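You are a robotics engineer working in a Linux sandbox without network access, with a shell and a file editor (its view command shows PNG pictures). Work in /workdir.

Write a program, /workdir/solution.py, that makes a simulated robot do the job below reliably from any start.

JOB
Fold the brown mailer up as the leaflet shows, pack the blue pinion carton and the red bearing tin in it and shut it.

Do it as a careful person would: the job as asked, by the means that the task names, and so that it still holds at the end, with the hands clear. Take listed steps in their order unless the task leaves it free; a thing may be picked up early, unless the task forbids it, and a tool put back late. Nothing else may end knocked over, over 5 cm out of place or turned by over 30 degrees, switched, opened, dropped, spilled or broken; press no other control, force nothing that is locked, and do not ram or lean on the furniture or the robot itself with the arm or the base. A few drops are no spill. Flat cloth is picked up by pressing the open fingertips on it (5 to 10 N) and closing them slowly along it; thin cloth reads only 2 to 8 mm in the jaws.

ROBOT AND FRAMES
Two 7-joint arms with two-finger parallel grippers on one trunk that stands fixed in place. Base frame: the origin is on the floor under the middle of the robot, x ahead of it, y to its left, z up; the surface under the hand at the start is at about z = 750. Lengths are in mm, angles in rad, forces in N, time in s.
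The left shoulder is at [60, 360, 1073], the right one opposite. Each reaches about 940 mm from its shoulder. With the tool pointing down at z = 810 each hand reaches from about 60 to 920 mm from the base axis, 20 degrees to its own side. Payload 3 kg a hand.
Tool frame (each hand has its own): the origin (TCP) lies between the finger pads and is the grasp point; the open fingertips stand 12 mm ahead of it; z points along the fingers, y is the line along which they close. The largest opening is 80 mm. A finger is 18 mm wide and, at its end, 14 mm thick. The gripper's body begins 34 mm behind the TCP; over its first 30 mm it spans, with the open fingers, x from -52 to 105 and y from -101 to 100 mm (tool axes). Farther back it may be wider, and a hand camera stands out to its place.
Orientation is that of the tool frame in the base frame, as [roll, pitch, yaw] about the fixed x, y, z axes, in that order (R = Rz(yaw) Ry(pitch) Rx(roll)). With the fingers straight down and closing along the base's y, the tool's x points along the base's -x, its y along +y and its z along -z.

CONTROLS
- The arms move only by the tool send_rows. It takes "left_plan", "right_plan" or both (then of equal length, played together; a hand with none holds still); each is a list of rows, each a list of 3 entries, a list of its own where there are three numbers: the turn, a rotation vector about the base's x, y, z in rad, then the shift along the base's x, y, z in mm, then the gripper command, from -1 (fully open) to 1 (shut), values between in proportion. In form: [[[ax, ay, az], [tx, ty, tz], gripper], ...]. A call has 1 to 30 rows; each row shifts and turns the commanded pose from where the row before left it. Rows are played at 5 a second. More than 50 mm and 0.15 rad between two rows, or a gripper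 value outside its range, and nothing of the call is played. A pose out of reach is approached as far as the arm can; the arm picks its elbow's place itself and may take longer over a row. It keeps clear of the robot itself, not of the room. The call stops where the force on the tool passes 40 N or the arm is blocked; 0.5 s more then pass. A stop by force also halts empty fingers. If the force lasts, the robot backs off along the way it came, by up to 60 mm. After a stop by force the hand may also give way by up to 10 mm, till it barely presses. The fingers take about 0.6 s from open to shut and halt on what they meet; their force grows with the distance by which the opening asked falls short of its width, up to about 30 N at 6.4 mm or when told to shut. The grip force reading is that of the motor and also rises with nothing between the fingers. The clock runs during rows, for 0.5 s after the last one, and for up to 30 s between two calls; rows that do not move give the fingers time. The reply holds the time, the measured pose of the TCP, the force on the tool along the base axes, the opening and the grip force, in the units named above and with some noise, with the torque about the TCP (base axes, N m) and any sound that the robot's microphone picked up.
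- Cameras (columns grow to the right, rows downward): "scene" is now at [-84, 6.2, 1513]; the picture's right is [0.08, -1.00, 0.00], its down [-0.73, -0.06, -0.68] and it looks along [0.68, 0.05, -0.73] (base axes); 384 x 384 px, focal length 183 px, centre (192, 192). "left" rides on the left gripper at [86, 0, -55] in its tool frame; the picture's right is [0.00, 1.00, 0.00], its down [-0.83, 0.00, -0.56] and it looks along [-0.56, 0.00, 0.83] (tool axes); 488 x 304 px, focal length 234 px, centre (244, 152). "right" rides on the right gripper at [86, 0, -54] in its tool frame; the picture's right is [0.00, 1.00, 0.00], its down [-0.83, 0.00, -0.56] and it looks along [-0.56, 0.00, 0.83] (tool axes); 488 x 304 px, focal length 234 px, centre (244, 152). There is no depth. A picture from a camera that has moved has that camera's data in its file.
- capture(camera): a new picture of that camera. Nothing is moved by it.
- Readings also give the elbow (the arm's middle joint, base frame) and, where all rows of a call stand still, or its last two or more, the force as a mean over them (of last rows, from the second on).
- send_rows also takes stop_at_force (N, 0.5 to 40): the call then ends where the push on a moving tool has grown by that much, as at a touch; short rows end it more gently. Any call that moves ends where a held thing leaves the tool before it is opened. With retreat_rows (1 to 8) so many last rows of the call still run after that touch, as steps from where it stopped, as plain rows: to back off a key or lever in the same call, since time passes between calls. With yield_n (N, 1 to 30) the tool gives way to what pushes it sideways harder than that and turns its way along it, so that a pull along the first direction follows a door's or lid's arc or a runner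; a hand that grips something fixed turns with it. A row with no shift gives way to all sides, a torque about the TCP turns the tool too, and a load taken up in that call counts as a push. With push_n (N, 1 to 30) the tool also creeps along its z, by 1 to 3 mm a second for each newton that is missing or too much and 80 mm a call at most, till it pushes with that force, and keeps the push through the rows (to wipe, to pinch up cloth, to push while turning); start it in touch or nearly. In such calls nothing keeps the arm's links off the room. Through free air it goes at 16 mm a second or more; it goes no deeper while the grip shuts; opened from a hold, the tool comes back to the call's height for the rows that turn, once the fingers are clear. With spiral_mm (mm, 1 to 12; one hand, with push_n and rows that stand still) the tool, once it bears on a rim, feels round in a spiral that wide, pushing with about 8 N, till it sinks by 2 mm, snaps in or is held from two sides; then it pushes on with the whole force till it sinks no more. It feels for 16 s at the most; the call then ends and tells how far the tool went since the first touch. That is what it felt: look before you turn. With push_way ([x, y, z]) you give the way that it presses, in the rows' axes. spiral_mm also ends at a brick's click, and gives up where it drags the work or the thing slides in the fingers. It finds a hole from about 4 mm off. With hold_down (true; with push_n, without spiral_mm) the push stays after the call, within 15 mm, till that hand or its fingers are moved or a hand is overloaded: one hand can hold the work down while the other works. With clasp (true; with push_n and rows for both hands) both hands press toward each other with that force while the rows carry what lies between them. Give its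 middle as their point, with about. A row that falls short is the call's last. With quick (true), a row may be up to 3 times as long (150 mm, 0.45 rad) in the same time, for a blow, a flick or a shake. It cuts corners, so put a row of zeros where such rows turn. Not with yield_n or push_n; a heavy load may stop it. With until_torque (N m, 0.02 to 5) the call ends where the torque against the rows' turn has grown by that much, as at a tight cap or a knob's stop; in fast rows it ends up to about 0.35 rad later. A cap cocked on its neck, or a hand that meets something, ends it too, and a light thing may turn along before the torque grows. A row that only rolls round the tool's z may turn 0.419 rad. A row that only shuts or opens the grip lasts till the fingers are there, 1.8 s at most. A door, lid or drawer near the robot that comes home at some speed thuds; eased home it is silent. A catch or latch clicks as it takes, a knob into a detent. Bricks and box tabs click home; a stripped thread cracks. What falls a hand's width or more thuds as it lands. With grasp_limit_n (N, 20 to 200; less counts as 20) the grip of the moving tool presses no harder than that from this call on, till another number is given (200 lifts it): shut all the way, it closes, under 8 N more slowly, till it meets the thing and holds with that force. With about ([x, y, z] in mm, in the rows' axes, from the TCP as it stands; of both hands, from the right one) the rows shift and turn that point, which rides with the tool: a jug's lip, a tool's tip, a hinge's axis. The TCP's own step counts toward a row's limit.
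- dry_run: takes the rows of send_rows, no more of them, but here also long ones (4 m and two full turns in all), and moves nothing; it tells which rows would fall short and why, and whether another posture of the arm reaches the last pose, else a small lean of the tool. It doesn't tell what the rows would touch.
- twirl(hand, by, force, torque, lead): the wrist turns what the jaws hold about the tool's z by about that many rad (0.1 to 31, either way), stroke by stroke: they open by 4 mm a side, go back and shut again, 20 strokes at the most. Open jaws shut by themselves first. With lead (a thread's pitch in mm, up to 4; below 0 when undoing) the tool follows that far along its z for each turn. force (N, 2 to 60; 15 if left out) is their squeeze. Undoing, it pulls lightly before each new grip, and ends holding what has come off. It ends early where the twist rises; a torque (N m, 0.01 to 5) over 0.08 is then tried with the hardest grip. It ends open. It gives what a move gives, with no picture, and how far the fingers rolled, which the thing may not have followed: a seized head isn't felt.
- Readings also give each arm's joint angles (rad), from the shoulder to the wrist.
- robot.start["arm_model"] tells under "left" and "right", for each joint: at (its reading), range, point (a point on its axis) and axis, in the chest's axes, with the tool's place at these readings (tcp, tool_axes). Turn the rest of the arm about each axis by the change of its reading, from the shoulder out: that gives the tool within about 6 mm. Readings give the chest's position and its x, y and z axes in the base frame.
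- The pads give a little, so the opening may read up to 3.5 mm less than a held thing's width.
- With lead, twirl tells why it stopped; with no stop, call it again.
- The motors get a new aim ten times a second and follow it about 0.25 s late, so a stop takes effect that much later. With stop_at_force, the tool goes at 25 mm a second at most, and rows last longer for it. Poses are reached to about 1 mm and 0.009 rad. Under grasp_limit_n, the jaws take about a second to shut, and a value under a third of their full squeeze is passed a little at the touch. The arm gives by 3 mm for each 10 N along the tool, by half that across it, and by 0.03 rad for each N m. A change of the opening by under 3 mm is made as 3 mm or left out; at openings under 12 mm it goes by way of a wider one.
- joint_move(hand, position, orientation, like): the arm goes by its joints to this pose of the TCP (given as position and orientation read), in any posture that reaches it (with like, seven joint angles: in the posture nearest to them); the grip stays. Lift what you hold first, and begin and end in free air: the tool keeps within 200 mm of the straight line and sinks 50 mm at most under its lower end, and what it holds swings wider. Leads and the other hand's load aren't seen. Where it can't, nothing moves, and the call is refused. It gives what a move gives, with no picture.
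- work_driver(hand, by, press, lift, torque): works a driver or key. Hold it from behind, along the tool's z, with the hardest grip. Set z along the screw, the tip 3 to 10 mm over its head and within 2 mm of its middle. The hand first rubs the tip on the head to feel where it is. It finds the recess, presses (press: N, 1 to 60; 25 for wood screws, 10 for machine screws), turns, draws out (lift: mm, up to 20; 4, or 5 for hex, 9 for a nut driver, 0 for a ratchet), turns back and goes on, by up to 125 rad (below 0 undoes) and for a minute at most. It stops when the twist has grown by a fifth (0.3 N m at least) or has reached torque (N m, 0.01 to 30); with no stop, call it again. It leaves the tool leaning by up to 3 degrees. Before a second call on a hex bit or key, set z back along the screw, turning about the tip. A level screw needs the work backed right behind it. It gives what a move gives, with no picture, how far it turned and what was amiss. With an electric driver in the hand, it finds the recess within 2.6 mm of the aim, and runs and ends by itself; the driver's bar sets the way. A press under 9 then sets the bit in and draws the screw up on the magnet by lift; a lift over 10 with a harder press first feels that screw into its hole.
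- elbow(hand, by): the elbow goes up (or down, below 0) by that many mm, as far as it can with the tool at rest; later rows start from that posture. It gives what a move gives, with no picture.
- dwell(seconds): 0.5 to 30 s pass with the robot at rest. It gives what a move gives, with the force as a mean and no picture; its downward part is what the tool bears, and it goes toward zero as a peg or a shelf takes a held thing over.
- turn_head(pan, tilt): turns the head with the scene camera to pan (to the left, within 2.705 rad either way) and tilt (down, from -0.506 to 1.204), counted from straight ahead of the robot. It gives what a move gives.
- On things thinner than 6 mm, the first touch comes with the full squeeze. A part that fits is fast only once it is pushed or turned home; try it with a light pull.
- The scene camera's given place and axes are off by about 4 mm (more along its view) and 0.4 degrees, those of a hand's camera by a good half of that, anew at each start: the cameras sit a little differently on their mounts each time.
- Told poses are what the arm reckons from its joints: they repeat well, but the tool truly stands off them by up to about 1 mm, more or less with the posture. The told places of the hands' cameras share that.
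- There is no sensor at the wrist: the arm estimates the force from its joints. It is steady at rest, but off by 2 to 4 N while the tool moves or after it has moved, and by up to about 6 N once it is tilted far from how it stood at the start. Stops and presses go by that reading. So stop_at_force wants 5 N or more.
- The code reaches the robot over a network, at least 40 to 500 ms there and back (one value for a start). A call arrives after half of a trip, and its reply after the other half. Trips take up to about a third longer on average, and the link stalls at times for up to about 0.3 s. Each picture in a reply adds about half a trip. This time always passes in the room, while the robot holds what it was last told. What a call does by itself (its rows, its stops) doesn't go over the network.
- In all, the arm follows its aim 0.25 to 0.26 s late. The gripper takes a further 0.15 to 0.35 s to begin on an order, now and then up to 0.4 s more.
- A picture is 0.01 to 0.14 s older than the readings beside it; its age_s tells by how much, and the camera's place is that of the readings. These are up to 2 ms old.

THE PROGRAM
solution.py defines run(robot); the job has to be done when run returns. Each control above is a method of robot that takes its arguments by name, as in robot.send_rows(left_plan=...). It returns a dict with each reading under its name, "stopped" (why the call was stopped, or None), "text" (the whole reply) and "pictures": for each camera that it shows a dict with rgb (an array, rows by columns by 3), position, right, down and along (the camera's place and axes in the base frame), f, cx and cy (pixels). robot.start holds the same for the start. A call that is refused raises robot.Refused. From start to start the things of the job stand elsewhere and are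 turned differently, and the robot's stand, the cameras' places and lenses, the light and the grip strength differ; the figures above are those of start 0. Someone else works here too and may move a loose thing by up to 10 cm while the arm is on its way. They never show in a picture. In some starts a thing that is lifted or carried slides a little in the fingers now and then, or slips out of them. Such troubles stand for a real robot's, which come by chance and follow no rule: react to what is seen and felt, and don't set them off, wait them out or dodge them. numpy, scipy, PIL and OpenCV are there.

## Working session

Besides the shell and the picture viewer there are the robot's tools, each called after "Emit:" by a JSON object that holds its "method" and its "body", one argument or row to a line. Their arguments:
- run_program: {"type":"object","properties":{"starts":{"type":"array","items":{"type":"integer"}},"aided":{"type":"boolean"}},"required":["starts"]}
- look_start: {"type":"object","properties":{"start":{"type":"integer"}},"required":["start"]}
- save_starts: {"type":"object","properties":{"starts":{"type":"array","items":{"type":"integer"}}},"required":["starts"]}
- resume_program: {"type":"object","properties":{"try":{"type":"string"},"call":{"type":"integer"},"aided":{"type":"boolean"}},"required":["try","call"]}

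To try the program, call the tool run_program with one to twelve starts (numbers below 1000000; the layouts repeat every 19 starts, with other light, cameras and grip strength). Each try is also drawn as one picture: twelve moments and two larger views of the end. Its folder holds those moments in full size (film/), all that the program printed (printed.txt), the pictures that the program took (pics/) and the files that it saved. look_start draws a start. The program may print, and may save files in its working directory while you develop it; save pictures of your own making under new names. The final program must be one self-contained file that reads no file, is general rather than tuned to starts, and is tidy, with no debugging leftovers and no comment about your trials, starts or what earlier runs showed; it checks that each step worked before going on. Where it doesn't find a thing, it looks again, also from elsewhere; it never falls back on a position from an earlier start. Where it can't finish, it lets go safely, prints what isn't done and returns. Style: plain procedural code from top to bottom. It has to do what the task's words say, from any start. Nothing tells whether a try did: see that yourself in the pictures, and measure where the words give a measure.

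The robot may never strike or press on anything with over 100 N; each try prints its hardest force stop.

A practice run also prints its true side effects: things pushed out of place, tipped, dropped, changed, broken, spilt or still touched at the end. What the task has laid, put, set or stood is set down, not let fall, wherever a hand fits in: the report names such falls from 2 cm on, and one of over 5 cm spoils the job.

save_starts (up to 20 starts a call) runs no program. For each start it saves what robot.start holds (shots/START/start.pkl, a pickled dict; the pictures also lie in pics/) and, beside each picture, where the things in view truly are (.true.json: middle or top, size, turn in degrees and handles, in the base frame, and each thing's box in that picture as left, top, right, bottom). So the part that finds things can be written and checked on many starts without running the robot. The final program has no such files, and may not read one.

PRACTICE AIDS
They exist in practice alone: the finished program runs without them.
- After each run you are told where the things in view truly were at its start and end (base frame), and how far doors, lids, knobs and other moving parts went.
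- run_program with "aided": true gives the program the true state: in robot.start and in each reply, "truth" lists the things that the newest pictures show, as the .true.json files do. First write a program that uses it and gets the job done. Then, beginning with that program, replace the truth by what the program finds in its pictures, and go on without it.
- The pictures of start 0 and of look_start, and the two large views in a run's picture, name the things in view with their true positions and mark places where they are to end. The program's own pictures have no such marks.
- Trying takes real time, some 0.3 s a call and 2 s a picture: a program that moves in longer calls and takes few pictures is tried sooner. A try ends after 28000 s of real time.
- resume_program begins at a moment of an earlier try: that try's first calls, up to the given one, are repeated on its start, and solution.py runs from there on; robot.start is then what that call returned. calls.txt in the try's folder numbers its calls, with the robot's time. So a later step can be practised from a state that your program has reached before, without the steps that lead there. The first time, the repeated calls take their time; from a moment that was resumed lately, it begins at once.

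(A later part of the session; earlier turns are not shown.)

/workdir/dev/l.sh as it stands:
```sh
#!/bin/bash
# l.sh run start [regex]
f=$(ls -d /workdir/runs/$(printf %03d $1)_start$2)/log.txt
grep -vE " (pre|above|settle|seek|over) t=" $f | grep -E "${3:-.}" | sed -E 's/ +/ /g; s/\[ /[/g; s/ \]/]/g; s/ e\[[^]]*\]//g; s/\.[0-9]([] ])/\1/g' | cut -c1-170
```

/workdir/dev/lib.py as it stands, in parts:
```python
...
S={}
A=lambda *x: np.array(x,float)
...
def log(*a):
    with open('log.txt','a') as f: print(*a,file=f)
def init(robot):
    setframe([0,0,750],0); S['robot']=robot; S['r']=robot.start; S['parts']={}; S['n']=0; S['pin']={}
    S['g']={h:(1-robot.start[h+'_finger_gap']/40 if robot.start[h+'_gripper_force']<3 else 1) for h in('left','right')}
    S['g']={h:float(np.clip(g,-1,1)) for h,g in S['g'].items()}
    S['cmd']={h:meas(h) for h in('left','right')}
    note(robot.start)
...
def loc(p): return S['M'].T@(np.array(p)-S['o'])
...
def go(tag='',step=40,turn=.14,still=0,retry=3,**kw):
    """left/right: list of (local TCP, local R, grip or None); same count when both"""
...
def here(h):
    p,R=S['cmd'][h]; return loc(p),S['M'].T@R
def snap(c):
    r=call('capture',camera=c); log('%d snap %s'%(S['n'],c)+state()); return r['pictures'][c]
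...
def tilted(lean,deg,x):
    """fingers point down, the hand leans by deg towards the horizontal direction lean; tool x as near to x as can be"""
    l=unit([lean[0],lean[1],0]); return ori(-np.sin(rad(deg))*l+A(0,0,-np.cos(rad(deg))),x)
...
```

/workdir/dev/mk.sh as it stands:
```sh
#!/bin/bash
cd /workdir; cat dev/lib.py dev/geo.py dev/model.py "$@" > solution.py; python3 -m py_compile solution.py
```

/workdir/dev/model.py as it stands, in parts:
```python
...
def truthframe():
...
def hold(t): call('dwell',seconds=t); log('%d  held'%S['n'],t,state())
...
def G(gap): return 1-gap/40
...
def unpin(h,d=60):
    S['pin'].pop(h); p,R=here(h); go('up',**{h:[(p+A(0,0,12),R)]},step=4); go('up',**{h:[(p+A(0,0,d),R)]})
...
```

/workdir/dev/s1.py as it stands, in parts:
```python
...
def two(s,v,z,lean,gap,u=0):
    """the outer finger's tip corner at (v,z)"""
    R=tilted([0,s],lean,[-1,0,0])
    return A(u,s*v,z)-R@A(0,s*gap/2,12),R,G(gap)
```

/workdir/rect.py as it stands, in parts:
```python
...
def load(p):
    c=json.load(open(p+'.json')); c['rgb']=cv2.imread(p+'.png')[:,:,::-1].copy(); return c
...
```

```bash
cd /workdir; ls runs; ls runs/031_start5 runs/031_start5/pics runs/031_start5/film; cat runs/031_start5/calls.txt | tail -50 | cut -c1-200; dev/l.sh 31 5
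```

```text
002_start0
003_start5
004_start5
005_start5
006_start5
007_start5
008_start5
009_start12
009_start5
010_start5
011_start12
011_start5
012_start12
012_start13
012_start16
012_start5
013_start0
014_start12
014_start13
014_start5
015_start12
015_start13
015_start5
016_start12
016_start13
016_start5
017_start5
018_start12
018_start13
018_start5
019_start12
019_start13
019_start5
020_start17
020_start5
021_start5
022_start5
023_start5
024_start5
025_start5
026_start5
027_start5
028_start5
029_start5
030_start5
031_start5
runs/031_start5:
calls.jsonl
calls.txt
film
film.png
log.txt
pics
printed.txt
solution.py

runs/031_start5/film:
00_231s.png
01_245s.png
02_259s.png
03_259s.png
04_273s.png
05_287s.png
06_304s.png
07_321s.png
08_339s.png
09_339s.png
10_358s.png
11_361s.png

runs/031_start5/pics:
164_right.json
164_right.png
181_left.json
181_left.png
185_left.json
185_left.png
189_right.json
189_right.png
97 249.5 s send_rows
98 252.8 s send_rows
99 255.4 s send_rows
100 258.6 s send_rows
101 260.9 s send_rows
102 264.9 s dwell
103 268.5 s send_rows
104 272.5 s send_rows
105 276.0 s send_rows
106 279.8 s send_rows
107 284.8 s dwell
108 287.1 s send_rows
109 289.3 s send_rows
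110 291.1 s send_rows
111 292.5 s send_rows
112 294.9 s send_rows
113 296.6 s send_rows
114 297.2 s capture
115 299.9 s send_rows
116 301.5 s send_rows
117 304.1 s send_rows
118 305.9 s send_rows
119 307.7 s send_rows
120 309.5 s send_rows
121 310.9 s send_rows
122 312.4 s send_rows
123 314.2 s send_rows
124 314.7 s capture
125 319.2 s joint_move
126 321.1 s send_rows
127 325.7 s send_rows
128 329.0 s send_rows
129 330.8 s send_rows
130 332.9 s send_rows
131 334.9 s send_rows
132 337.5 s send_rows
133 339.3 s send_rows
134 340.9 s send_rows
135 342.5 s send_rows
136 344.3 s send_rows
137 346.3 s send_rows
138 348.3 s send_rows
139 348.8 s capture
140 351.0 s dwell
141 353.7 s send_rows
142 355.8 s send_rows
143 356.2 s capture
144 358.3 s send_rows
145 359.8 s send_rows
146 360.3 s capture
['stopped', 'text', 'clock', 'left_position', 'left_orientation', 'left_force', 'left_moment', 'left_finger_gap', 'left_gripper_force', 'left_joint angles', 'left_elbow',
frame 433 -6 -2 n=14 res 0.6
1 travel t=319 l p[-0 187 168] F[-1 -0 0] g59 F=88 B=89 lfe=89 rfe=90 lbe=90 rbe=89 lO=50 lT=12 lI=27 rO=1 Lid=-47 rw=-1 | 0 0 1 y-0 t0
 q 0.14 -0.01 -0 2.63 1.31 1 -0.95 got -0.26 -0.01 0 2.63 1.32 1.01 -0.95 elbow [139 347 1389]
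3 roll t=326 l p[-0 79 79] F[-0 1. 2] g54 F=88 B=89 lfe=89 rfe=90 lbe=90 rbe=90 lO=90 lT=17 lI=44 rO=1 Lid=-47 rw=-1 | 0 0 1 y-0 t0
4 roll t=329 l p[0 65 65] F[0. 1 0] g45 F=88 B=89 lfe=89 rfe=91 lbe=90 rbe=90 lO=89 lT=26 lI=84 rO=1 Lid=-47 rw=-1 | 0 0 1 y-0 t0
5 roll t=331 l p[-0 64 61] F[-0 0 -0] g41 F=88 B=89 lfe=89 rfe=91 lbe=90 rbe=90 lO=89 lT=27 lI=94 rO=1 Lid=-47 rw=-1 | 0 0 1 y-0 t0
6 roll t=333 l p[-0 66 53] F[1 0 0] g37 F=88 B=89 lfe=89 rfe=91 lbe=90 rbe=90 lO=89 lT=29 lI=103 rO=1 Lid=-47 rw=-1 | 0 0 1 y-0 t0
7 roll t=335 l p[-0 70 47] F[-0 -0 1] g29 F=88 B=89 lfe=89 rfe=92 lbe=90 rbe=91 lO=89 lT=31 lI=115 rO=1 Lid=-47 rw=-1 | 0 -1 1 y-0 t0
8 roll t=338 l p[-0 73 42] F[-1 -2. 1] g24 F=88 B=89 lfe=89 rfe=93 lbe=89 rbe=92 lO=90 lT=31 lI=126 rO=1 Lid=-47 rw=-1 | -1 -1 1 y-0 t0
9 roll t=339 l p[0 76 41] F[-0 -4 0] g16 F=88 B=89 lfe=90 rfe=93 lbe=90 rbe=92 lO=90 lT=35 lI=130 rO=1 Lid=-47 rw=-1 | 0 0 1 y-0 t0
10 pinch t=341 l p[0 78 39] F[-0 2 1.] g12 STOP stopped in row 3 (right hand): limit at 40 N ; reset F=88 B=89 lfe=90 rfe=92 lbe=90 rbe=91 lO=90 lT=44 lI=127 rO=1 Lid=-47
11 repin t=342 r p[-0 -83 69] F[-1 -2 16] g43 F=88 B=89 lfe=90 rfe=93 lbe=90 rbe=92 lO=90 lT=50 lI=125 rO=1 Lid=-47 rw=-1 | 0 0 2 y-0 t0
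12 pinch t=344 l p[0 79 39] F[-0 1 3.] g10 F=89 B=89 lfe=90 rfe=93 lbe=90 rbe=92 lO=90 lT=53 lI=123 rO=1 Lid=-47 rw=-1 | 0 0 1 y-0 t0
13 pinch t=346 l p[0 80 38] F[0 -1 2] g9 F=89 B=89 lfe=90 rfe=94 lbe=90 rbe=93 lO=90 lT=58 lI=121 rO=1 Lid=-47 rw=-1 | 0 0 1 y-0 t0
14 ease t=348 l p[-0 78 38] F[0 1 1] g12 F=89 B=89 lfe=90 rfe=94 lbe=90 rbe=93 lO=90 lT=52 lI=122 rO=1 Lid=-47 rw=-1 | -1 0 1 y-0 t0
15 snap left F=89 B=89 lfe=90 rfe=94 lbe=90 rbe=93 lO=90 lT=52 lI=122 rO=1 rw=-1 | -1 0 1 y-0 t0
16 held 1 F=89 B=89 lfe=90 rfe=94 lbe=90 rbe=93 lO=90 lT=52 lI=122 rO=1 rw=-1 | -1 0 1 y-0 t0
17 open t=354 l p[-0 78 39] F[-1 -1 1] g39 F=89 B=89 lfe=89 rfe=95 lbe=89 rbe=93 lO=88 lT=44 lI=111 rO=1 rw=-1 | -1 0 1 y-0 t0
18 up t=356 l p[-0 79 108] F[-1 0 -1] g39 F=89 B=89 lfe=89 rfe=95 lbe=89 rbe=94 lO=52 lT=30 lI=67 rO=1 rw=-1 | -1 0 1 y-0 t0
19 snap left F=89 lfe=89 rfe=95 lbe=89 rbe=94 lO=52 lT=30 lI=67 rO=1 lw=-1 rw=-1 | -1 0 1 y-0 t0
20 up t=358 r p[-0 -83 76] F[0 -0 0] g43 F=75 B=70 lfe=89 rfe=90 lbe=89 rbe=88 lO=52 lT=30 lI=67 rO=1 rw=-1 | -1 1 1 y-0 t0
21 up t=360 r p[-0 -83 124] F[0 0 -0] g43 F=75 B=70 lfe=89 rfe=90 lbe=89 rbe=88 lO=52 lT=30 lI=67 rO=1 lw=-1 rw=-1 | -1 1 1 y-0 t0
22 snap right F=75 B=70 lfe=89 rfe=90 lbe=89 rbe=88 lO=52 lT=30 lI=67 rO=1 lw=-1 rw=-1 | -1 1 1 y-0 t0
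```

```bash
cd /workdir; cat rect.py; ls pics start0 start0/pics shots/5 shots/5/pics; python3 -c "
import json
t=json.load(open('shots/5/pics/000_scene.true.json'))
print(t.keys())
for x in t['things']:
    if 'mailer' in x['name'] or 'carton' in x['name'] or 'tin' in x['name']: print(x)
" | cut -c1-420
```

```text
import cv2,json,numpy as np,sys
def load(p):
    c=json.load(open(p+'.json')); c['rgb']=cv2.imread(p+'.png')[:,:,::-1].copy(); return c
def proj(c,P):
    d=P-np.array(c['position']); z=d@np.array(c['along'])
    return np.stack([c['cx']+c['f']*(d@np.array(c['right']))/z, c['cy']+c['f']*(d@np.array(c['down']))/z],-1)
def rect(c,o,yaw,ur,vr,s,z=753):
    U=np.array([np.cos(yaw),np.sin(yaw),0]);V=np.array([-np.sin(yaw),np.cos(yaw),0])
    u=np.arange(ur[1],ur[0],-1/s);v=np.arange(vr[1],vr[0],-1/s)
    P=np.array([o[0],o[1],z])+u[:,None,None]*U+v[None,:,None]*V
    q=proj(c,P).astype(np.float32)-0.5
    return cv2.remap(c['rgb'],q[...,0],q[...,1],cv2.INTER_CUBIC)
if __name__=='__main__':
    out=[]
    for n,ur,vr in [('018',(-120,130),(-20,230)),('020',(30,280),(-125,125))]:
        c=load('runs/002_start0/pics/'+n+'_left')
        s=4
        im=rect(c,(379,-49),np.radians(-20),ur,vr,s)[:,:,::-1].copy()
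        for u in range(ur[0]//20*20,ur[1],20):
            y=int((ur[1]-u)*s); cv2.line(im,(0,y),(2000,y),(255,0,0),1); cv2.putText(im,str(u),(0,y),0,.5,(0,0,255))
        for v in range(vr[0]//20*20,vr[1],20):
            x=int((vr[1]-v)*s); cv2.line(im,(x,0),(x,2000),(255,0,0),1); cv2.putText(im,str(v),(x,12),0,.5,(0,0,255))
        out.append(im)
    cv2.imwrite('m.png',np.hstack(out))
pics:

shots/5:
pics
start.pkl

shots/5/pics:
000_left.json
000_left.png
000_left.true.json
000_right.json
000_right.png
000_right.true.json
000_scene.json
000_scene.png
000_scene.true.json

start0:
pics

start0/pics:
000_left.json
000_left.png
000_right.json
000_right.png
000_scene.json
000_scene.png
dict_keys(['time_s', 'things'])
{'name': 'brown mailer', 'centre': [434.0, -8.0, 751.0], 'size': [166.0, 103.0, 3.0], 'yaw': -94.0, 'tilt': 0, 'foot_top_z': [750.0, 753.0], 'box': [188, 200, 222, 221]}
{'name': 'blue pinion carton', 'centre': [538.0, 269.0, 759.0], 'size': [75.0, 48.0, 18.0], 'yaw': 21.0, 'tilt': 0, 'foot_top_z': [750.0, 768.0], 'box': [151, 184, 162, 198]}
{'name': 'brown mailer inside', 'top': [438.0, -8.0, 753.0], 'size': [122.0, 76.0], 'yaw': -94.0}
{'name': 'red bearing tin', 'centre': [535.0, -203.0, 758.0], 'size': [50.0, 50.0, 17.0], 'yaw': -56.0, 'tilt': 0, 'foot_top_z': [750.0, 767.0], 'box': [238, 192, 248, 201]}
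{'name': 'brown mailer left inner wall', 'centre': [447.0, 172.0, 751.0], 'handles': [[448.0, 195.0, 751.0]], 'moves': 'turns', 'axis': [1.0, -0.07, 0.0], 'pivot': [444.0, 143.0, 751.0], 'now': -0.0, 'shut_open': [90.0, 0.0], 'box': [163, 198, 178, 215]}
{'name': 'brown mailer left wall top', 'centre': [444.0, 140.0, 751.0], 'moves': 'turns', 'axis': [1.0, -0.07, 0.0], 'pivot': [444.0, 136.0, 751.0], 'now': -0.0, 'shut_open': [90.0, 0.0]}
{'name': 'brown mailer left back ear', 'centre': [521.0, 89.0, 751.0], 'handles': [[519.0, 106.0, 751.0]], 'moves': 'turns', 'axis': [1.0, -0.07, 0.0], 'pivot': [522.0, 66.0, 751.0], 'now': 0.0, 'shut_open': [90.0, 0.0], 'box': [183, 192, 193, 200]}
{'name': 'brown mailer left outer wall', 'centre': [442.0, 106.0, 751.0], 'moves': 'turns', 'axis': [1.0, -0.07, 0.0], 'pivot': [440.0, 75.0, 751.0], 'now': -0.0, 'shut_open': [90.0, 0.0], 'box': [175, 199, 191, 217]}
{'name': 'brown mailer left lid wing', 'centre': [603.0, 75.0, 751.0], 'handles': [[614.0, 96.0, 751.0]], 'moves': 'turns', 'axis': [1.0, -0.07, 0.0], 'pivot': [599.0, 53.0, 751.0], 'now': 0.0, 'shut_open': [90.0, 0.0], 'box': [187, 180, 197, 192]}
{'name': 'brown mailer right lid wing', 'centre': [589.0, -113.0, 751.0], 'handles': [[598.0, -136.0, 751.0]], 'moves': 'turns', 'axis': [-1.0, 0.07, 0.0], 'pivot': [589.0, -91.0, 751.0], 'now': 0.0, 'shut_open': [90.0, 0.0], 'box': [221, 183, 231, 195]}
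{'name': 'brown mailer right back ear', 'centre': [507.0, -116.0, 751.0], 'handles': [[502.0, -132.0, 751.0]], 'moves': 'turns', 'axis': [-1.0, 0.07, 0.0], 'pivot': [511.0, -93.0, 751.0], 'now': 0.0, 'shut_open': [90.0, 0.0], 'box': [222, 195, 231, 204]}
{'name': 'brown mailer right inner wall', 'centre': [421.0, -188.0, 751.0], 'handles': [[420.0, -211.0, 751.0]], 'moves': 'turns', 'axis': [-1.0, 0.07, 0.0], 'pivot': [423.0, -159.0, 751.0], 'now': -0.0, 'shut_open': [90.0, 0.0], 'box': [236, 206, 248, 223]}
{'name': 'brown mailer left front ear', 'centre': [361.0, 100.0, 751.0], 'handles': [[366.0, 117.0, 751.0]], 'moves': 'turns', 'axis': [1.0, -0.07, 0.0], 'pivot': [357.0, 78.0, 751.0], 'now': -0.0, 'shut_open': [90.0, 0.0], 'box': [177, 216, 188, 227]}
```

View /workdir/runs/031_start5/film.png

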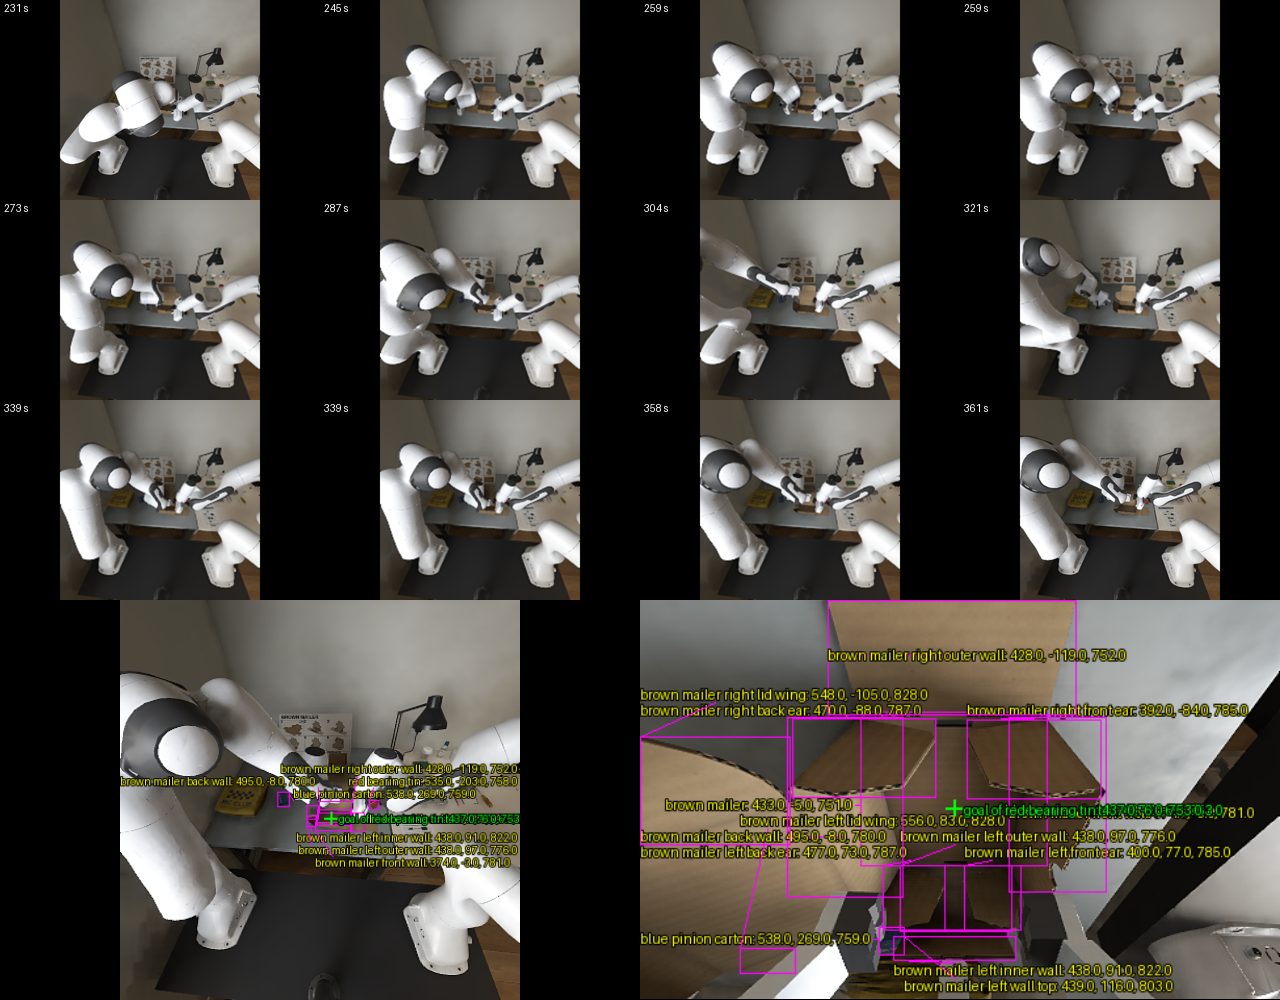

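```bash
cd /workdir; python3 -c "
import cv2,numpy as np
ims=[cv2.resize(cv2.imread('runs/031_start5/pics/%s.png'%n)[::-1,::-1],None,fx=1.6,fy=1.6,interpolation=cv2.INTER_CUBIC) for n in ('164_right','181_left','185_left','189_right')]
cv2.imwrite('m.png',np.vstack([np.hstack(ims[:2]),np.hstack(ims[2:])]))"
```

```text
(no output)
```

View /workdir/m.png

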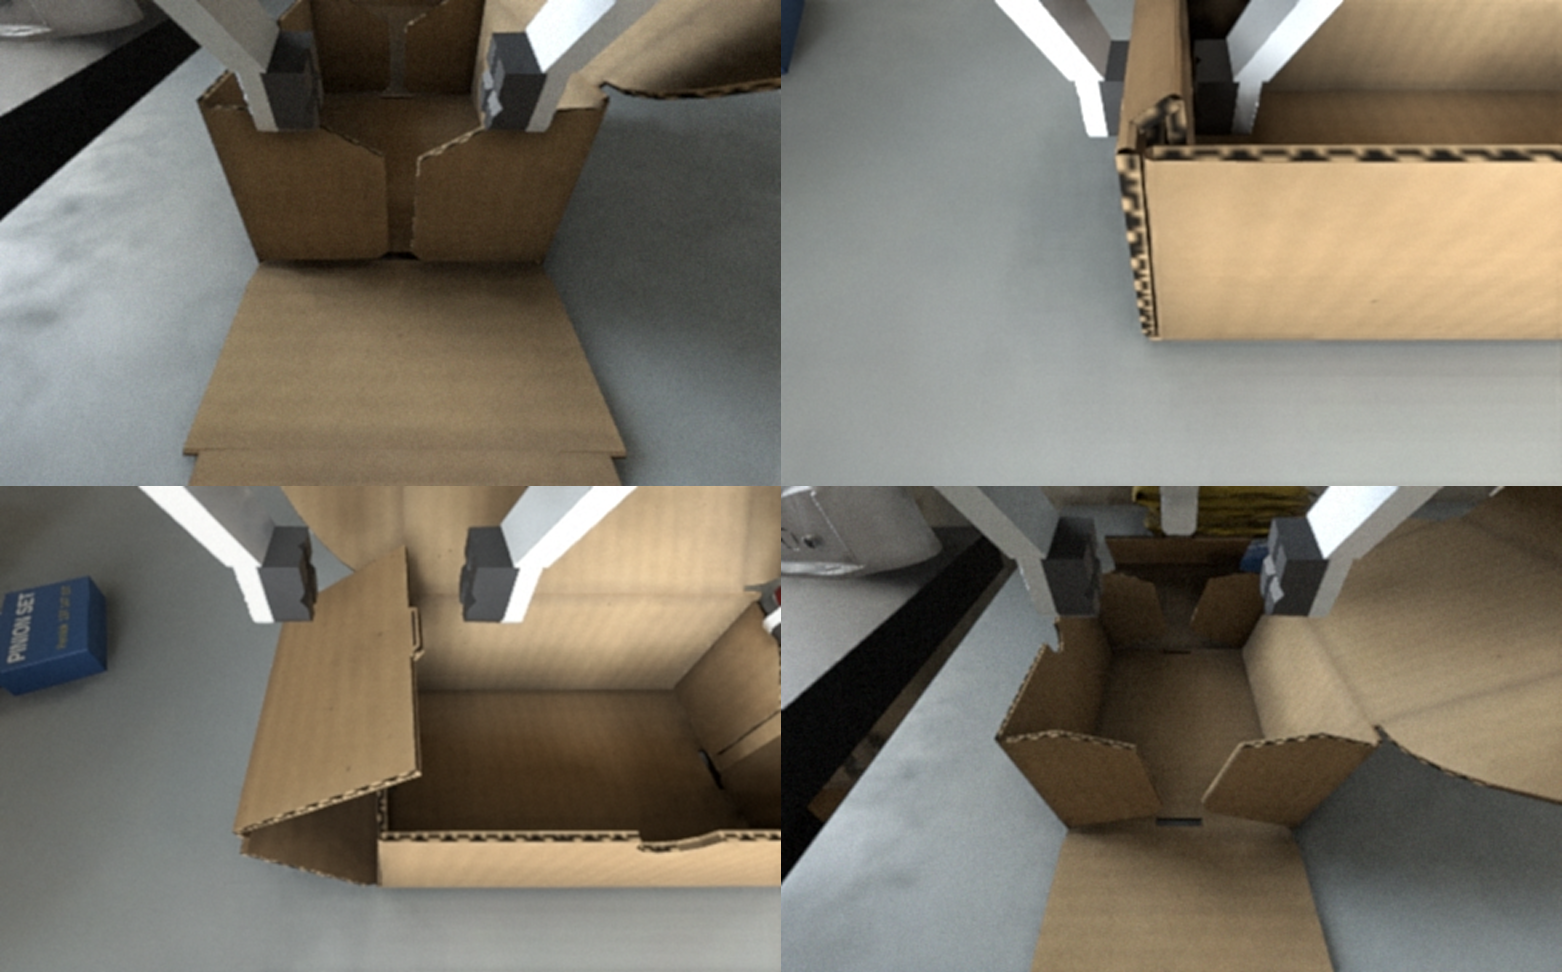

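```bash
cd /workdir; for r in 28 29; do echo == $r; tail -12 runs/0${r}_start5/solution.py | cut -c1-200; grep -vE " (pre|above|settle|seek|over) t=" runs/0${r}_start5/log.txt | sed -E 's/ +/ /g; s/\[ /[/g; s/ \]/]/g; s/F=8.*lO/lO/; s/rO=1.*\|/|/' | cut -c1-190 | tail -32; done
```

```text
== 28
    go('pinch',**{h:[T(85,24,0,9)]},still=4)
    go('pinch',**{h:[T(85,24,0,6)]},still=4)
    go('seat',**{h:[T(85,20,0,6)]},step=1,still=2)

def run(robot):
    init(robot); truthframe(); S['pin']['right']=(S['cmd']['right'][0]-A(0,0,5),S['cmd']['right'][1])
    h='left'; T=lambda *a:two(1,*a)
    go('close',left=[T(85.7,26,0,13)],still=3)
    for z in(22,20,18,16,14): go('seat',left=[T(85.7,z,0,13)],step=1,still=2,retry=0)
    go('pinch',left=[T(85,15,0,8)],still=4)
    p,R=here('left'); go('open',left=[(p,R,G(40))],still=3); go('up',left=[(p+A(0,0,70),R)],still=3); snap('left')
    unpin('right'); snap('right'); hold(5)
frame 434.6 -4.6 -3.0 n=12 res 0.7
1 close t=354 l p[0.6 79.1 37.4] e[0.6 -0.1 -0.6] F[-1.1 -3.4 2.6] g14.3 F=90 B=89 lfe=90 rfe=87 lbe=90 rbe=86 lO=90 lT=43 lI=128 rw=-1 | 0 2 1 y-0 t0
2 seat t=357 l p[0.5 79.8 34.2] e[0.5 0.6 0.2] F[1.1 -1.4 4.1] g12.9 F=90 B=89 lfe=90 rfe=87 lbe=90 rbe=86 lO=90 lT=50 lI=124 rw=-1 | 0 2 1 y-0 t0
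3 seat t=358 l p[0.5 80.1 34.1] e[0.5 0.9 2.1] F[0.4 1. 0.3] g12.9 STOP stopped in row 1 (left hand): the held thing left the tool; reset F=90 B=89 lfe=90 rfe=87 lbe=90 rbe=86 lO=90 lT=50 lI
4 seat t=361 l p[0.7 79.7 34.] e[0.7 0.5 4.] F[-1.1 4.7 9.8] g13.6 F=90 B=89 lfe=90 rfe=87 lbe=90 rbe=86 lO=90 lT=50 lI=123 rw=-1 | 0 2 1 y-1 t0
5 seat t=363 l p[0.8 79.6 33.9] e[0.8 0.4 5.9] F[-3.1 6.8 14.9] g13.6 F=90 B=89 lfe=90 rfe=87 lbe=90 rbe=86 lO=90 lT=50 lI=123 rw=-1 | 0 2 1 y-1 t0
6 seat t=365 l p[0.9 79.5 33.7] e[0.9 0.3 7.7] F[-4. 5.5 19.5] g13.6 lO=90 lT=52 lI=120 rw=-1 | 0 2 1 y-1 t0
7 pinch t=367 l p[1.1 80.6 33.3] e[1.1 -0.4 6.3] F[-2.9 5.6 17.] g10.8 lO=90 lT=55 lI=122 rw=-1 | 1 2 1 y-1 t0
8 open t=370 l p[0.9 80.7 34.2] e[0.9 -0.3 7.2] F[0.2 1.5 2.4] g40.2 lO=90 lT=45 lI=113 rw=-1 | 0 2 1 y-0 t0
9 up t=373 l p[0. 80.9 97.7] e[0. -0.1 0.7] F[-1.4 -0.3 -0.3] g40.2 B=89 lfe=88 rfe=87 lbe=88 rbe=86 lO=52 lT=30 lI=77 | 0 4 2 y-0 t1
10 snap left B=89 lfe=88 rfe=87 lbe=88 rbe=86 lO=52 lT=30 lI=77 | 0 4 2 y-0 t0
11 up t=375 r p[1.4 -82.9 82.4] e[0.5 -0.1 0.] F[-0.6 -0.6 0.6] g43.4 F=75 B=70 lfe=88 rfe=86 lbe=88 rbe=85 lO=52 lT=30 lI=77 | 0 4 1 y-0 t0
12 up t=376 r p[0.9 -83.3 129.7] e[0. -0.4 -0.7] F[0. -0.2 0.5] g43.4 F=75 B=70 lfe=88 rfe=86 lbe=88 rbe=85 lO=52 lT=30 lI=77 | 0 4 1 y-0 t0
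13 snap right F=75 B=70 lfe=88 rfe=86 lbe=88 rbe=85 lO=52 lT=30 lI=77 | 0 4 1 y-0 t0
14 held 5 F=75 B=70 lfe=88 rfe=86 lbe=88 rbe=85 lO=52 lT=30 lI=77 | 0 4 1 y-0 t0
== 29
    go('seat',**{h:[T(85,20,0,6)]},step=1,still=2)

def run(robot):
    init(robot); truthframe(); S['pin']['right']=(S['cmd']['right'][0]-A(0,0,5),S['cmd']['right'][1])
    h='left'; T=lambda *a:two(1,*a)
    def say():
        t=S['now'].get('brown mailer left inner wall'); log('     ',t['now'],loc(t['centre']),loc(t['handles'][0]),S['r']['left_gripper_force'],S['now']['brown mailer left wall top']['now'])
    go('close',left=[T(85.7,26,0,14)],still=3); say()
    for z in(18,15,12,9): go('seat',left=[T(85.7,z,0,14)],step=1,still=2,retry=0); say()
    for g in(10,6,2): go('pinch',left=[T(85,9,0,g)],still=4,retry=0); say()
    p,R=here('left'); go('open',left=[(p,R,G(40))],still=3); go('up',left=[(p+A(0,0,70),R)],still=3); snap('left')
    unpin('right'); snap('right'); hold(5)
frame 434.6 -4.6 -3.0 n=12 res 0.7
1 close t=354 l p[-0.1 78.6 37.5] e[-0.1 -0.1 -0.5] F[-2.1 -4.9 2.4] g14.7 F=90 B=89 lfe=90 rfe=88 lbe=90 rbe=86 lO=90 lT=42 lI=128 rw=-1 | 0 2 1 y-0 t0
 127.5 [0.5 74.7 38.] [0.8 70.7 16.] 4.2 42.4
2 seat t=357 l p[0.8 79.2 33.9] e[0.8 0.5 3.9] F[-0.8 1.1 0.3] g14.0 STOP stopped in row 7 (left hand): the held thing left the tool; reset F=90 B=89 lfe=90 rfe=87 lbe=90 rbe=86 lO=90 lT=48 
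 124.4 [0.5 75.7 38.] [0.7 72.7 15.] 2.7 47.8
3 seat t=360 l p[1.3 78.9 33.5] e[1.3 0.2 6.5] F[-3.7 8.3 17.] g14.7 F=90 B=89 lfe=90 rfe=87 lbe=90 rbe=86 lO=90 lT=52 lI=120 rw=-1 | 0 2 1 y-0 t0
 119.7 [0.5 74.7 37.] [0.7 71.7 15.] 4.0 52.1
4 seat t=362 l p[1.4 78.5 33.1] e[1.4 -0.2 9.1] F[-4.6 7. 21.9] g15.0 lO=90 lT=57 lI=115 rw=-1 | 0 2 1 y-0 t0
 114.7 [0.5 74.7 37.] [0.7 71.7 15.] 6.0 57.0
5 seat t=364 l p[1.4 78.4 31.4] e[1.4 -0.3 10.4] F[-6.3 8.3 28.6] g16.1 lO=89 lT=75 lI=97 rw=-1 | 0 2 1 y-0 t0
 97.2 [0.6 73.7 35.] [0.8 70.7 13.] 8.5 74.7
6 pinch t=366 l p[1.4 78.8 31.3] e[1.4 -1.2 10.3] F[-5.8 5.6 26.9] g15.4 lO=89 lT=74 lI=98 rw=-1 | 0 2 1 y-0 t0
 97.8 [0.5 74.7 35.] [0.8 70.7 13.] 15.8 74.4
7 pinch t=368 l p[1.3 78.9 31.3] e[1.3 -3.1 10.3] F[-5.2 0.9 25.1] g15.0 lO=89 lT=74 lI=99 rw=-1 | 0 2 1 y-0 t0
 98.6 [0.5 74.7 35.] [0.7 71.7 13.] 27.9 73.9
8 pinch t=371 l p[1.3 79.2 31.3] e[1.3 -4.8 10.3] F[-4. -4.1 22.9] g14.3 lO=89 lT=73 lI=100 rw=-1 | 0 2 1 y-0 t0
 100.1 [0.5 74.7 35.] [0.7 71.7 13.] 27.8 73.1
9 open t=374 l p[1.3 80.1 33.3] e[1.3 -3.9 12.3] F[-0.5 -0.2 1.7] g40.2 lO=89 lT=58 lI=102 | 0 -0 1 y-0 t0
10 up t=376 l p[-0.1 84. 91.5] e[-0.1 0. 0.5] F[-0.7 -0.2 -0.3] g39.9 lO=52 lT=39 lI=77 | 0 3 3 y-0 t1
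11 snap left B=88 lfe=88 rfe=88 lbe=88 rbe=87 lO=52 lT=39 lI=77 | 0 3 3 y-0 t1
12 up t=379 r p[1.1 -83.3 81.9] e[0.2 -0.4 -0.5] F[0. -0.3 0.1] g43.4 F=75 B=70 lfe=88 rfe=86 lbe=88 rbe=86 lO=52 lT=39 lI=77 | 0 4 1 y-0 t0
13 up t=381 r p[1.1 -83.3 130.6] e[0.2 -0.4 0.2] F[-0.1 -0.1 0.] g43.4 F=75 B=70 lfe=88 rfe=86 lbe=88 rbe=86 lO=52 lT=39 lI=77 | 0 4 1 y-0 t0
14 snap right F=75 B=70 lfe=88 rfe=86 lbe=88 rbe=86 lO=52 lT=39 lI=77 | 0 4 1 y-0 t0
15 held 5 F=75 B=70 lfe=88 rfe=86 lbe=88 rbe=86 lO=52 lT=39 lI=77 | 0 4 1 y-0 t0
```

```bash
cd /workdir; cat > dev/e17.py <<'E'

def run(robot):
    init(robot); truthframe(); S['pin']['right']=(S['cmd']['right'][0]-A(0,0,5),S['cmd']['right'][1])
    h='left'; T=lambda *a:two(1,*a)
    def say():
        t=S['now'].get('brown mailer left inner wall'); log('     ',t['now'],loc(t['centre']),loc(t['handles'][0]),S['r']['left_gripper_force'],S['now']['brown mailer left wall top']['now'])
    def Q(z,gap,tilt):
        R=tilted([0,1],-tilt,[-1,0,0]); return A(0,78.2,z+46)+34*R[:,2],R,G(gap)
    go('close',left=[Q(26,15,0)],still=3); say()
    for z in(22,19,16): go('seat',left=[Q(z,15,0)],step=1,still=2,retry=0); say()
    for t in(3,6,8): go('tilt',left=[Q(16,15,t)],turn=.03,still=2,retry=0); say()
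    for z in(13,11,9,7,5): go('seat',left=[Q(z,15,8)],step=1,still=2,retry=0); say()
    p,R=here('left'); go('open',left=[(p,R,G(40))],still=3); go('up',left=[(p+A(0,0,70),R)],still=3); snap('left')
    unpin('right'); snap('right'); hold(5)
E
dev/mk.sh dev/s1.py dev/s2.py dev/e17.py
cat > dev/l2.sh <<'E'
#!/bin/bash
f=$(ls -d /workdir/runs/$(printf %03d $1)_start$2)/log.txt
grep -vE " (pre|above|settle|seek|over) t=" $f | sed -E 's/ +/ /g; s/\[ /[/g; s/ \]/]/g' | sed -E "${3:-}" | cut -c1-${4:-190}
E
chmod +x dev/l2.sh
```

```text
(no output)
```

Emit:
{"method": "resume_program", "body": {
  "try": "031_start5",
  "call": 133,
  "aided": true
}}

```text
start 5: the program ran to its end; ended at 382 s after 19 calls; force stops 1, the hardest at 40 N; side effects: none; picture: runs/032_start5/film.png
truly, at the start (base frame, mm): brown mailer middle [434.0, -8.0, 751.0], turned -94.0 degrees; blue pinion carton middle [538.0, 269.0, 759.0], turned 21.0 degrees; brown mailer inside top [438.0, -8.0, 753.0], turned -94.0 degrees; red bearing tin middle [535.0, -203.0, 758.0], turned -56.0 degrees; brown mailer left inner wall middle [447.0, 172.0, 751.0], turned to -0.0 degrees (shut 90.0, open 0.0); brown mailer left wall top middle [444.0, 140.0, 751.0], turned to -0.0 degrees (shut 90.0, open 0.0); brown mailer left back ear middle [521.0, 89.0, 751.0], turned to 0.0 degrees (shut 90.0, open 0.0); brown mailer left outer wall middle [442.0, 106.0, 751.0], turned to -0.0 degrees (shut 90.0, open 0.0); brown mailer left lid wing middle [603.0, 75.0, 751.0], turned to 0.0 degrees (shut 90.0, open 0.0); brown mailer right lid wing middle [589.0, -113.0, 751.0], turned to 0.0 degrees (shut 90.0, open 0.0); parts scale middle [665.0, -500.0, 759.0], turned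 -90.0 degrees; yellow club t-shirt middle [511.0, 462.0, 802.0], its own corners (two of the hem, then the upper outer ends) [[631.0, 483.0, 805.0], [628.0, 418.0, 800.0], [541.0, 391.0, 801.0], [545.0, 534.0, 803.0]], the middle of its top edge [636.0, 462.0, 799.0], 27% lying open; brown mailer right back ear middle [507.0, -116.0, 751.0], turned to 0.0 degrees (shut 90.0, open 0.0); brown mailer right inner wall middle [421.0, -188.0, 751.0], turned to -0.0 degrees (shut 90.0, open 0.0); brown mailer left front ear middle [361.0, 100.0, 751.0], turned to -0.0 degrees (shut 90.0, open 0.0); folded yellow club t-shirt middle [531.0, 469.0, 781.0], turned -89.0 degrees
truly, at the end (base frame, mm): brown mailer middle [423.0, 3.0, 751.0], turned -92.0 degrees; blue pinion carton middle [538.0, 269.0, 759.0], turned 21.0 degrees; brown mailer inside top [427.0, 2.0, 753.0], turned -92.0 degrees; red bearing tin middle [535.0, -203.0, 758.0], turned -56.0 degrees; brown mailer left inner wall middle [427.0, 95.0, 816.0], turned to 69.3 degrees (shut 90.0, open 0.0); brown mailer left back ear middle [468.0, 83.0, 787.0], turned to 84.3 degrees (shut 90.0, open 0.0); brown mailer left wall top middle [428.0, 123.0, 803.0], turned to 40.8 degrees (shut 90.0, open 0.0); brown mailer left outer wall middle [427.0, 105.0, 776.0], turned to 51.9 degrees (shut 90.0, open 0.0); brown mailer left front ear middle [389.0, 86.0, 785.0], turned to 85.4 degrees (shut 90.0, open 0.0); brown mailer right back ear middle [461.0, -80.0, 787.0], turned to 87.8 degrees (shut 90.0, open 0.0); brown mailer back wall middle [486.0, 0.0, 780.0], turned to 68.9 degrees (shut 90.0, open 0.0); brown mailer right front ear middle [383.0, -76.0, 785.0], turned to 89.5 degrees (shut 90.0, open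 0.0); brown mailer left lid wing middle [547.0, 92.0, 826.0], turned to -1.2 degrees (shut 90.0, open 0.0); brown mailer front wall middle [364.0, 5.0, 781.0], turned to 74.8 degrees (shut 90.0, open 0.0); brown mailer right lid wing middle [539.0, -96.0, 826.0], turned to -1.3 degrees (shut 90.0, open 0.0); brown mailer lid middle [543.0, -2.0, 827.0], turned to -47.2 degrees (shut 90.0, open 0.0)
truly, parts that move: brown mailer left inner wall turns from 90 (shut) to 0 (open) degrees: -0 at the start, -0 to 129.1 on the way, 69.3 at the end; brown mailer left wall top turns from 90 (shut) to 0 (open) degrees: -0 at the start, -0 to 71.1 on the way, 40.8 at the end; brown mailer left back ear turns from 90 (shut) to 0 (open) degrees: 0 at the start, 0 to 90.7 on the way, 84.3 at the end; brown mailer left outer wall turns from 90 (shut) to 0 (open) degrees: -0 at the start, -0 to 90.5 on the way, 51.9 at the end; brown mailer left lid wing turns from 90 (shut) to 0 (open) degrees: 0 at the start, -1.2 to 0 on the way, -1.2 at the end; brown mailer right lid wing turns from 90 (shut) to 0 (open) degrees: 0 at the start, -1.3 to 0 on the way, -1.3 at the end; brown mailer right back ear turns from 90 (shut) to 0 (open) degrees: 0 at the start, 0 to 95.6 on the way, 87.8 at the end; brown mailer right inner wall turns from 90 (shut) to 0 (open) degrees: -0 at the start, -0 to 0.4 on the way, 0.4 at the end
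```

```bash
cd /workdir; dev/l2.sh 32 5 's/F=[0-9].*lO/lO/; s/rO=1.*\|/|/'
```

```text
frame 433.4 -9.4 -2.9 n=12 res 0.6
1 close t=342 l p[0.3 77.6 38.1] e[0.3 -0.6 0.1] F[-1.5 3.2 2.9] g17.5 lO=90 lT=37 lI=129 lw=-1 rw=-1 | 1 1 1 y-0 t0
 129.1 [-0.1 73.5 39.] [0.2 67.5 17.] 6.7 36.7
2 seat t=344 l p[0.6 77.5 36.7] e[0.6 -0.7 2.7] F[-2.3 5.5 6.6] g16.4 lO=90 lT=41 lI=127 lw=-1 rw=-1 | 1 1 1 y-0 t0
 127.2 [0.9 73.5 39.] [0.1 69.5 17.] 4.3 40.6
3 seat t=346 l p[0.4 77.9 34.2] e[0.4 -0.3 3.2] F[-2.5 3.9 8.] g16.4 lO=90 lT=43 lI=126 lw=-1 rw=-1 | 1 1 1 y-0 t0
 126.2 [0.9 74.5 38.] [0.1 69.5 16.] 3.9 42.7
4 seat t=349 l p[0.6 77.8 34.1] e[0.6 -0.4 6.1] F[-2.1 5.2 14.4] g16.4 lO=90 lT=43 lI=126 lw=-1 rw=-1 | 1 1 1 y-0 t0
 125.8 [0.9 73.5 38.] [0.1 69.5 16.] 4.0 43.2
5 tilt t=350 l p[0.7 78.4 33.] e[0.7 -1.6 5.] F[-5.2 3.1 13.8] g15.7 lO=90 lT=56 lI=116 lw=-1 rw=-1 | 1 1 1 y-0 t0
 115.8 [0.9 74.5 37.] [1. 71.5 15.] 2.2 56.4
6 tilt t=353 l p[0.5 79.2 32.9] e[0.5 -2.6 4.7] F[0.6 0.5 1.4] g15.0 STOP stopped in row 4 (left hand): the held thing left the tool; reset lO=90 lT=56 lI=118 lw=-1 rw=-1 | 1 1 1 y-0 t0
 118.1 [0.8 75.5 37.] [0.9 73.5 14.] 1.3 56.1
7 tilt t=354 l p[0.7 80.4 32.4] e[0.7 -2.5 4.1] F[-1.4 -3.6 11.1] g15.0 lO=90 lT=62 lI=115 lw=-1 rw=-1 | 1 1 1 y-0 t0
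 114.7 [0.7 77.5 36.] [0.8 75.5 14.] 0.4 61.7
8 seat t=357 l p[0.8 80.4 31.6] e[0.8 -2.5 6.3] F[-3.5 -2. 16.7] g15.0 lO=90 lT=70 lI=106 lw=-1 rw=-1 | 1 1 1 y-0 t0
 106.1 [0.7 77.5 35.] [0.8 75.5 13.] 0.7 70.5
9 seat t=359 l p[1. 80.4 31.6] e[1. -2.5 8.3] F[-4.2 -0.2 21.5] g15.0 lO=90 lT=71 lI=106 lw=-1 rw=-1 | 1 1 1 y-0 t0
 105.7 [0.7 77.5 35.] [0.8 75.5 13.] 0.0 70.9
10 seat t=361 l p[1.1 80.2 31.6] e[1.1 -2.7 10.3] F[-3.6 1.4 26.8] g15.0 lO=90 lT=71 lI=106 lw=-1 rw=-1 | 1 1 1 y-0 t0
 105.5 [0.7 77.5 35.] [0.8 75.5 13.] 1.3 71.1
11 seat t=363 l p[1.2 80. 31.5] e[1.2 -2.9 12.2] F[-4.8 2.9 32.2] g15.4 lO=90 lT=71 lI=106 lw=-1 rw=-1 | 1 1 1 y-0 t0
 105.5 [0.8 76.5 35.] [0.8 75.5 13.] 1.3 71.1
12 seat t=365 l p[1.6 79.8 31.3] e[1.6 -3.2 14.] F[-5.9 3.9 37.5] g15.4 lO=90 lT=71 lI=106 lw=-1 rw=-1 | 1 1 1 y-0 t0
 105.6 [0.8 76.5 35.] [0.8 75.5 13.] 2.0 71.0
13 open t=368 l p[1.2 79.6 32.7] e[1.2 -3.3 15.4] F[0.3 -0.8 0.8] g40.2 lO=89 lT=60 lI=101 lw=-1 rw=-1 | 1 1 1 y-0 t0
14 up t=370 l p[0.2 83.6 85.6] e[0.2 0.7 -1.7] F[-1.3 1.4 0.2] g40.9 lO=82 lT=41 lI=77 rO=2 rT=1 rw=-1 | -10 14 14 y-0 t12
15 snap left B=69 lfe=85 rfe=90 lbe=84 rbe=88 lO=60 lT=41 lI=71 | -11 12 1 y1 t0
16 up t=373 r p[-0.5 -81.4 84.] e[0.1 0. 0.3] F[0.5 -0.2 -0.4] g43.4 lO=59 lT=41 lI=72 | -11 12 1 y1 t0
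17 up t=374 r p[-0.9 -81. 132.5] e[-0.3 0.4 0.8] F[-0.5 -0.3 0.5] g43.4 lO=52 lT=41 lI=69 | -11 12 1 y1 t0
18 snap right lO=52 lT=41 lI=69 | -11 12 1 y1 t0
19 held 5 lO=52 lT=41 lI=69 | -11 12 1 y1 t0
```

```bash
cd /workdir; cat > dev/e17.py <<'E'

def run(robot):
    init(robot); truthframe(); S['pin']['right']=(S['cmd']['right'][0]-A(0,0,5),S['cmd']['right'][1])
    h='left'; T=lambda *a:two(1,*a)
    def say():
        t=S['now'].get('brown mailer left inner wall'); log('     ',t['now'],loc(t['centre']),loc(t['handles'][0]),S['r']['left_gripper_force'],S['now']['brown mailer left wall top']['now'])
    def Q(z,gap,tilt):
        R=tilted([0,1],-tilt,[-1,0,0]); return A(0,78.2,z+46)+34*R[:,2],R,G(gap)
    go('close',left=[Q(26,15,0)],still=3); say()
    for z in(19,): go('seat',left=[Q(z,15,0)],step=1,still=2,retry=0); say()
    for t in(8,8): go('tilt',left=[Q(19,15,t)],turn=.03,still=2,retry=0); say()
    for g in(12,9): go('pinch',left=[Q(19,g,8)],still=3,retry=0); say()
    for z in(16,13,11,9,7): go('seat',left=[Q(z,9,8)],step=1,still=2,retry=0); say()
    go('ease',left=[Q(20,9,8)],step=2,still=2); say()
    go('open',left=[Q(20,30,8)],still=3); say(); snap('left')
    go('up',left=[Q(90,30,0)],still=3); snap('left')
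    unpin('right'); snap('right'); hold(5)
E
dev/mk.sh dev/s1.py dev/s2.py dev/e17.py
```

```text
(no output)
```

Emit:
{"method": "resume_program", "body": {
  "try": "031_start5",
  "call": 133,
  "aided": true
}}

```text
start 5: the program ran to its end; ended at 382 s after 20 calls; force stops 0; side effects: none; picture: runs/033_start5/film.png
truly, at the start (base frame, mm): brown mailer middle [434.0, -8.0, 751.0], turned -94.0 degrees; blue pinion carton middle [538.0, 269.0, 759.0], turned 21.0 degrees; brown mailer inside top [438.0, -8.0, 753.0], turned -94.0 degrees; red bearing tin middle [535.0, -203.0, 758.0], turned -56.0 degrees; brown mailer left inner wall middle [447.0, 172.0, 751.0], turned to -0.0 degrees (shut 90.0, open 0.0); brown mailer left wall top middle [444.0, 140.0, 751.0], turned to -0.0 degrees (shut 90.0, open 0.0); brown mailer left back ear middle [521.0, 89.0, 751.0], turned to 0.0 degrees (shut 90.0, open 0.0); brown mailer left outer wall middle [442.0, 106.0, 751.0], turned to -0.0 degrees (shut 90.0, open 0.0); brown mailer left lid wing middle [603.0, 75.0, 751.0], turned to 0.0 degrees (shut 90.0, open 0.0); brown mailer right lid wing middle [589.0, -113.0, 751.0], turned to 0.0 degrees (shut 90.0, open 0.0); parts scale middle [665.0, -500.0, 759.0], turned -90.0 degrees; yellow club t-shirt middle [511.0, 462.0, 802.0], its own corners (two of the hem, then the upper outer ends) [[631.0, 483.0, 805.0], [628.0, 418.0, 800.0], [541.0, 391.0, 801.0], [545.0, 534.0, 803.0]], the middle of its top edge [636.0, 462.0, 799.0], 27% lying open; brown mailer right back ear middle [507.0, -116.0, 751.0], turned to 0.0 degrees (shut 90.0, open 0.0); brown mailer right inner wall middle [421.0, -188.0, 751.0], turned to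 -0.0 degrees (shut 90.0, open 0.0); brown mailer left front ear middle [361.0, 100.0, 751.0], turned to -0.0 degrees (shut 90.0, open 0.0); folded yellow club t-shirt middle [531.0, 469.0, 781.0], turned -89.0 degrees
truly, at the end (base frame, mm): brown mailer middle [434.0, -7.0, 751.0], turned -92.0 degrees; blue pinion carton middle [538.0, 269.0, 759.0], turned 21.0 degrees; brown mailer inside top [438.0, -7.0, 753.0], turned -92.0 degrees; red bearing tin middle [535.0, -203.0, 758.0], turned -56.0 degrees; brown mailer left wall top middle [437.0, 73.0, 812.0], turned to 93.0 degrees (shut 90.0, open 0.0); brown mailer left inner wall middle [437.0, 69.0, 782.0], turned to 86.4 degrees (shut 90.0, open 0.0); brown mailer left outer wall middle [437.0, 76.0, 782.0], turned to 89.5 degrees (shut 90.0, open 0.0); brown mailer left back ear middle [467.0, 72.0, 781.0], turned to 89.4 degrees (shut 90.0, open 0.0); brown mailer left front ear middle [407.0, 74.0, 781.0], turned to 89.4 degrees (shut 90.0, open 0.0); brown mailer left lid wing middle [529.0, 83.0, 845.0], turned to -1.2 degrees (shut 90.0, open 0.0); brown mailer right lid wing middle [522.0, -105.0, 845.0], turned to -1.3 degrees (shut 90.0, open 0.0); brown mailer right front ear middle [401.0, -86.0, 781.0], turned to 88.3 degrees (shut 90.0, open 0.0); brown mailer right back ear middle [460.0, -89.0, 781.0], turned to 87.8 degrees (shut 90.0, open 0.0); brown mailer back wall middle [486.0, -9.0, 782.0], turned to 87.9 degrees (shut 90.0, open 0.0); brown mailer front wall middle [381.0, -5.0, 782.0], turned to 88.3 degrees (shut 90.0, open 0.0); brown mailer lid middle [525.0, -11.0, 845.0], turned to -47.3 degrees (shut 90.0, open 0.0)
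truly, parts that move: brown mailer left inner wall turns from 90 (shut) to 0 (open) degrees: -0 at the start, -0 to 129.1 on the way, 86.4 at the end; brown mailer left wall top turns from 90 (shut) to 0 (open) degrees: -0 at the start, -0 to 94.4 on the way, 93 at the end; brown mailer left back ear turns from 90 (shut) to 0 (open) degrees: 0 at the start, 0 to 90.1 on the way, 89.4 at the end; brown mailer left outer wall turns from 90 (shut) to 0 (open) degrees: -0 at the start, -0 to 90.5 on the way, 89.5 at the end; brown mailer left lid wing turns from 90 (shut) to 0 (open) degrees: 0 at the start, -1.2 to 0 on the way, -1.2 at the end; brown mailer right lid wing turns from 90 (shut) to 0 (open) degrees: 0 at the start, -1.3 to 0 on the way, -1.3 at the end; brown mailer right back ear turns from 90 (shut) to 0 (open) degrees: 0 at the start, 0 to 94.8 on the way, 87.8 at the end; brown mailer right inner wall turns from 90 (shut) to 0 (open) degrees: -0 at the start, -0 to -0 on the way, -0 at the end
```

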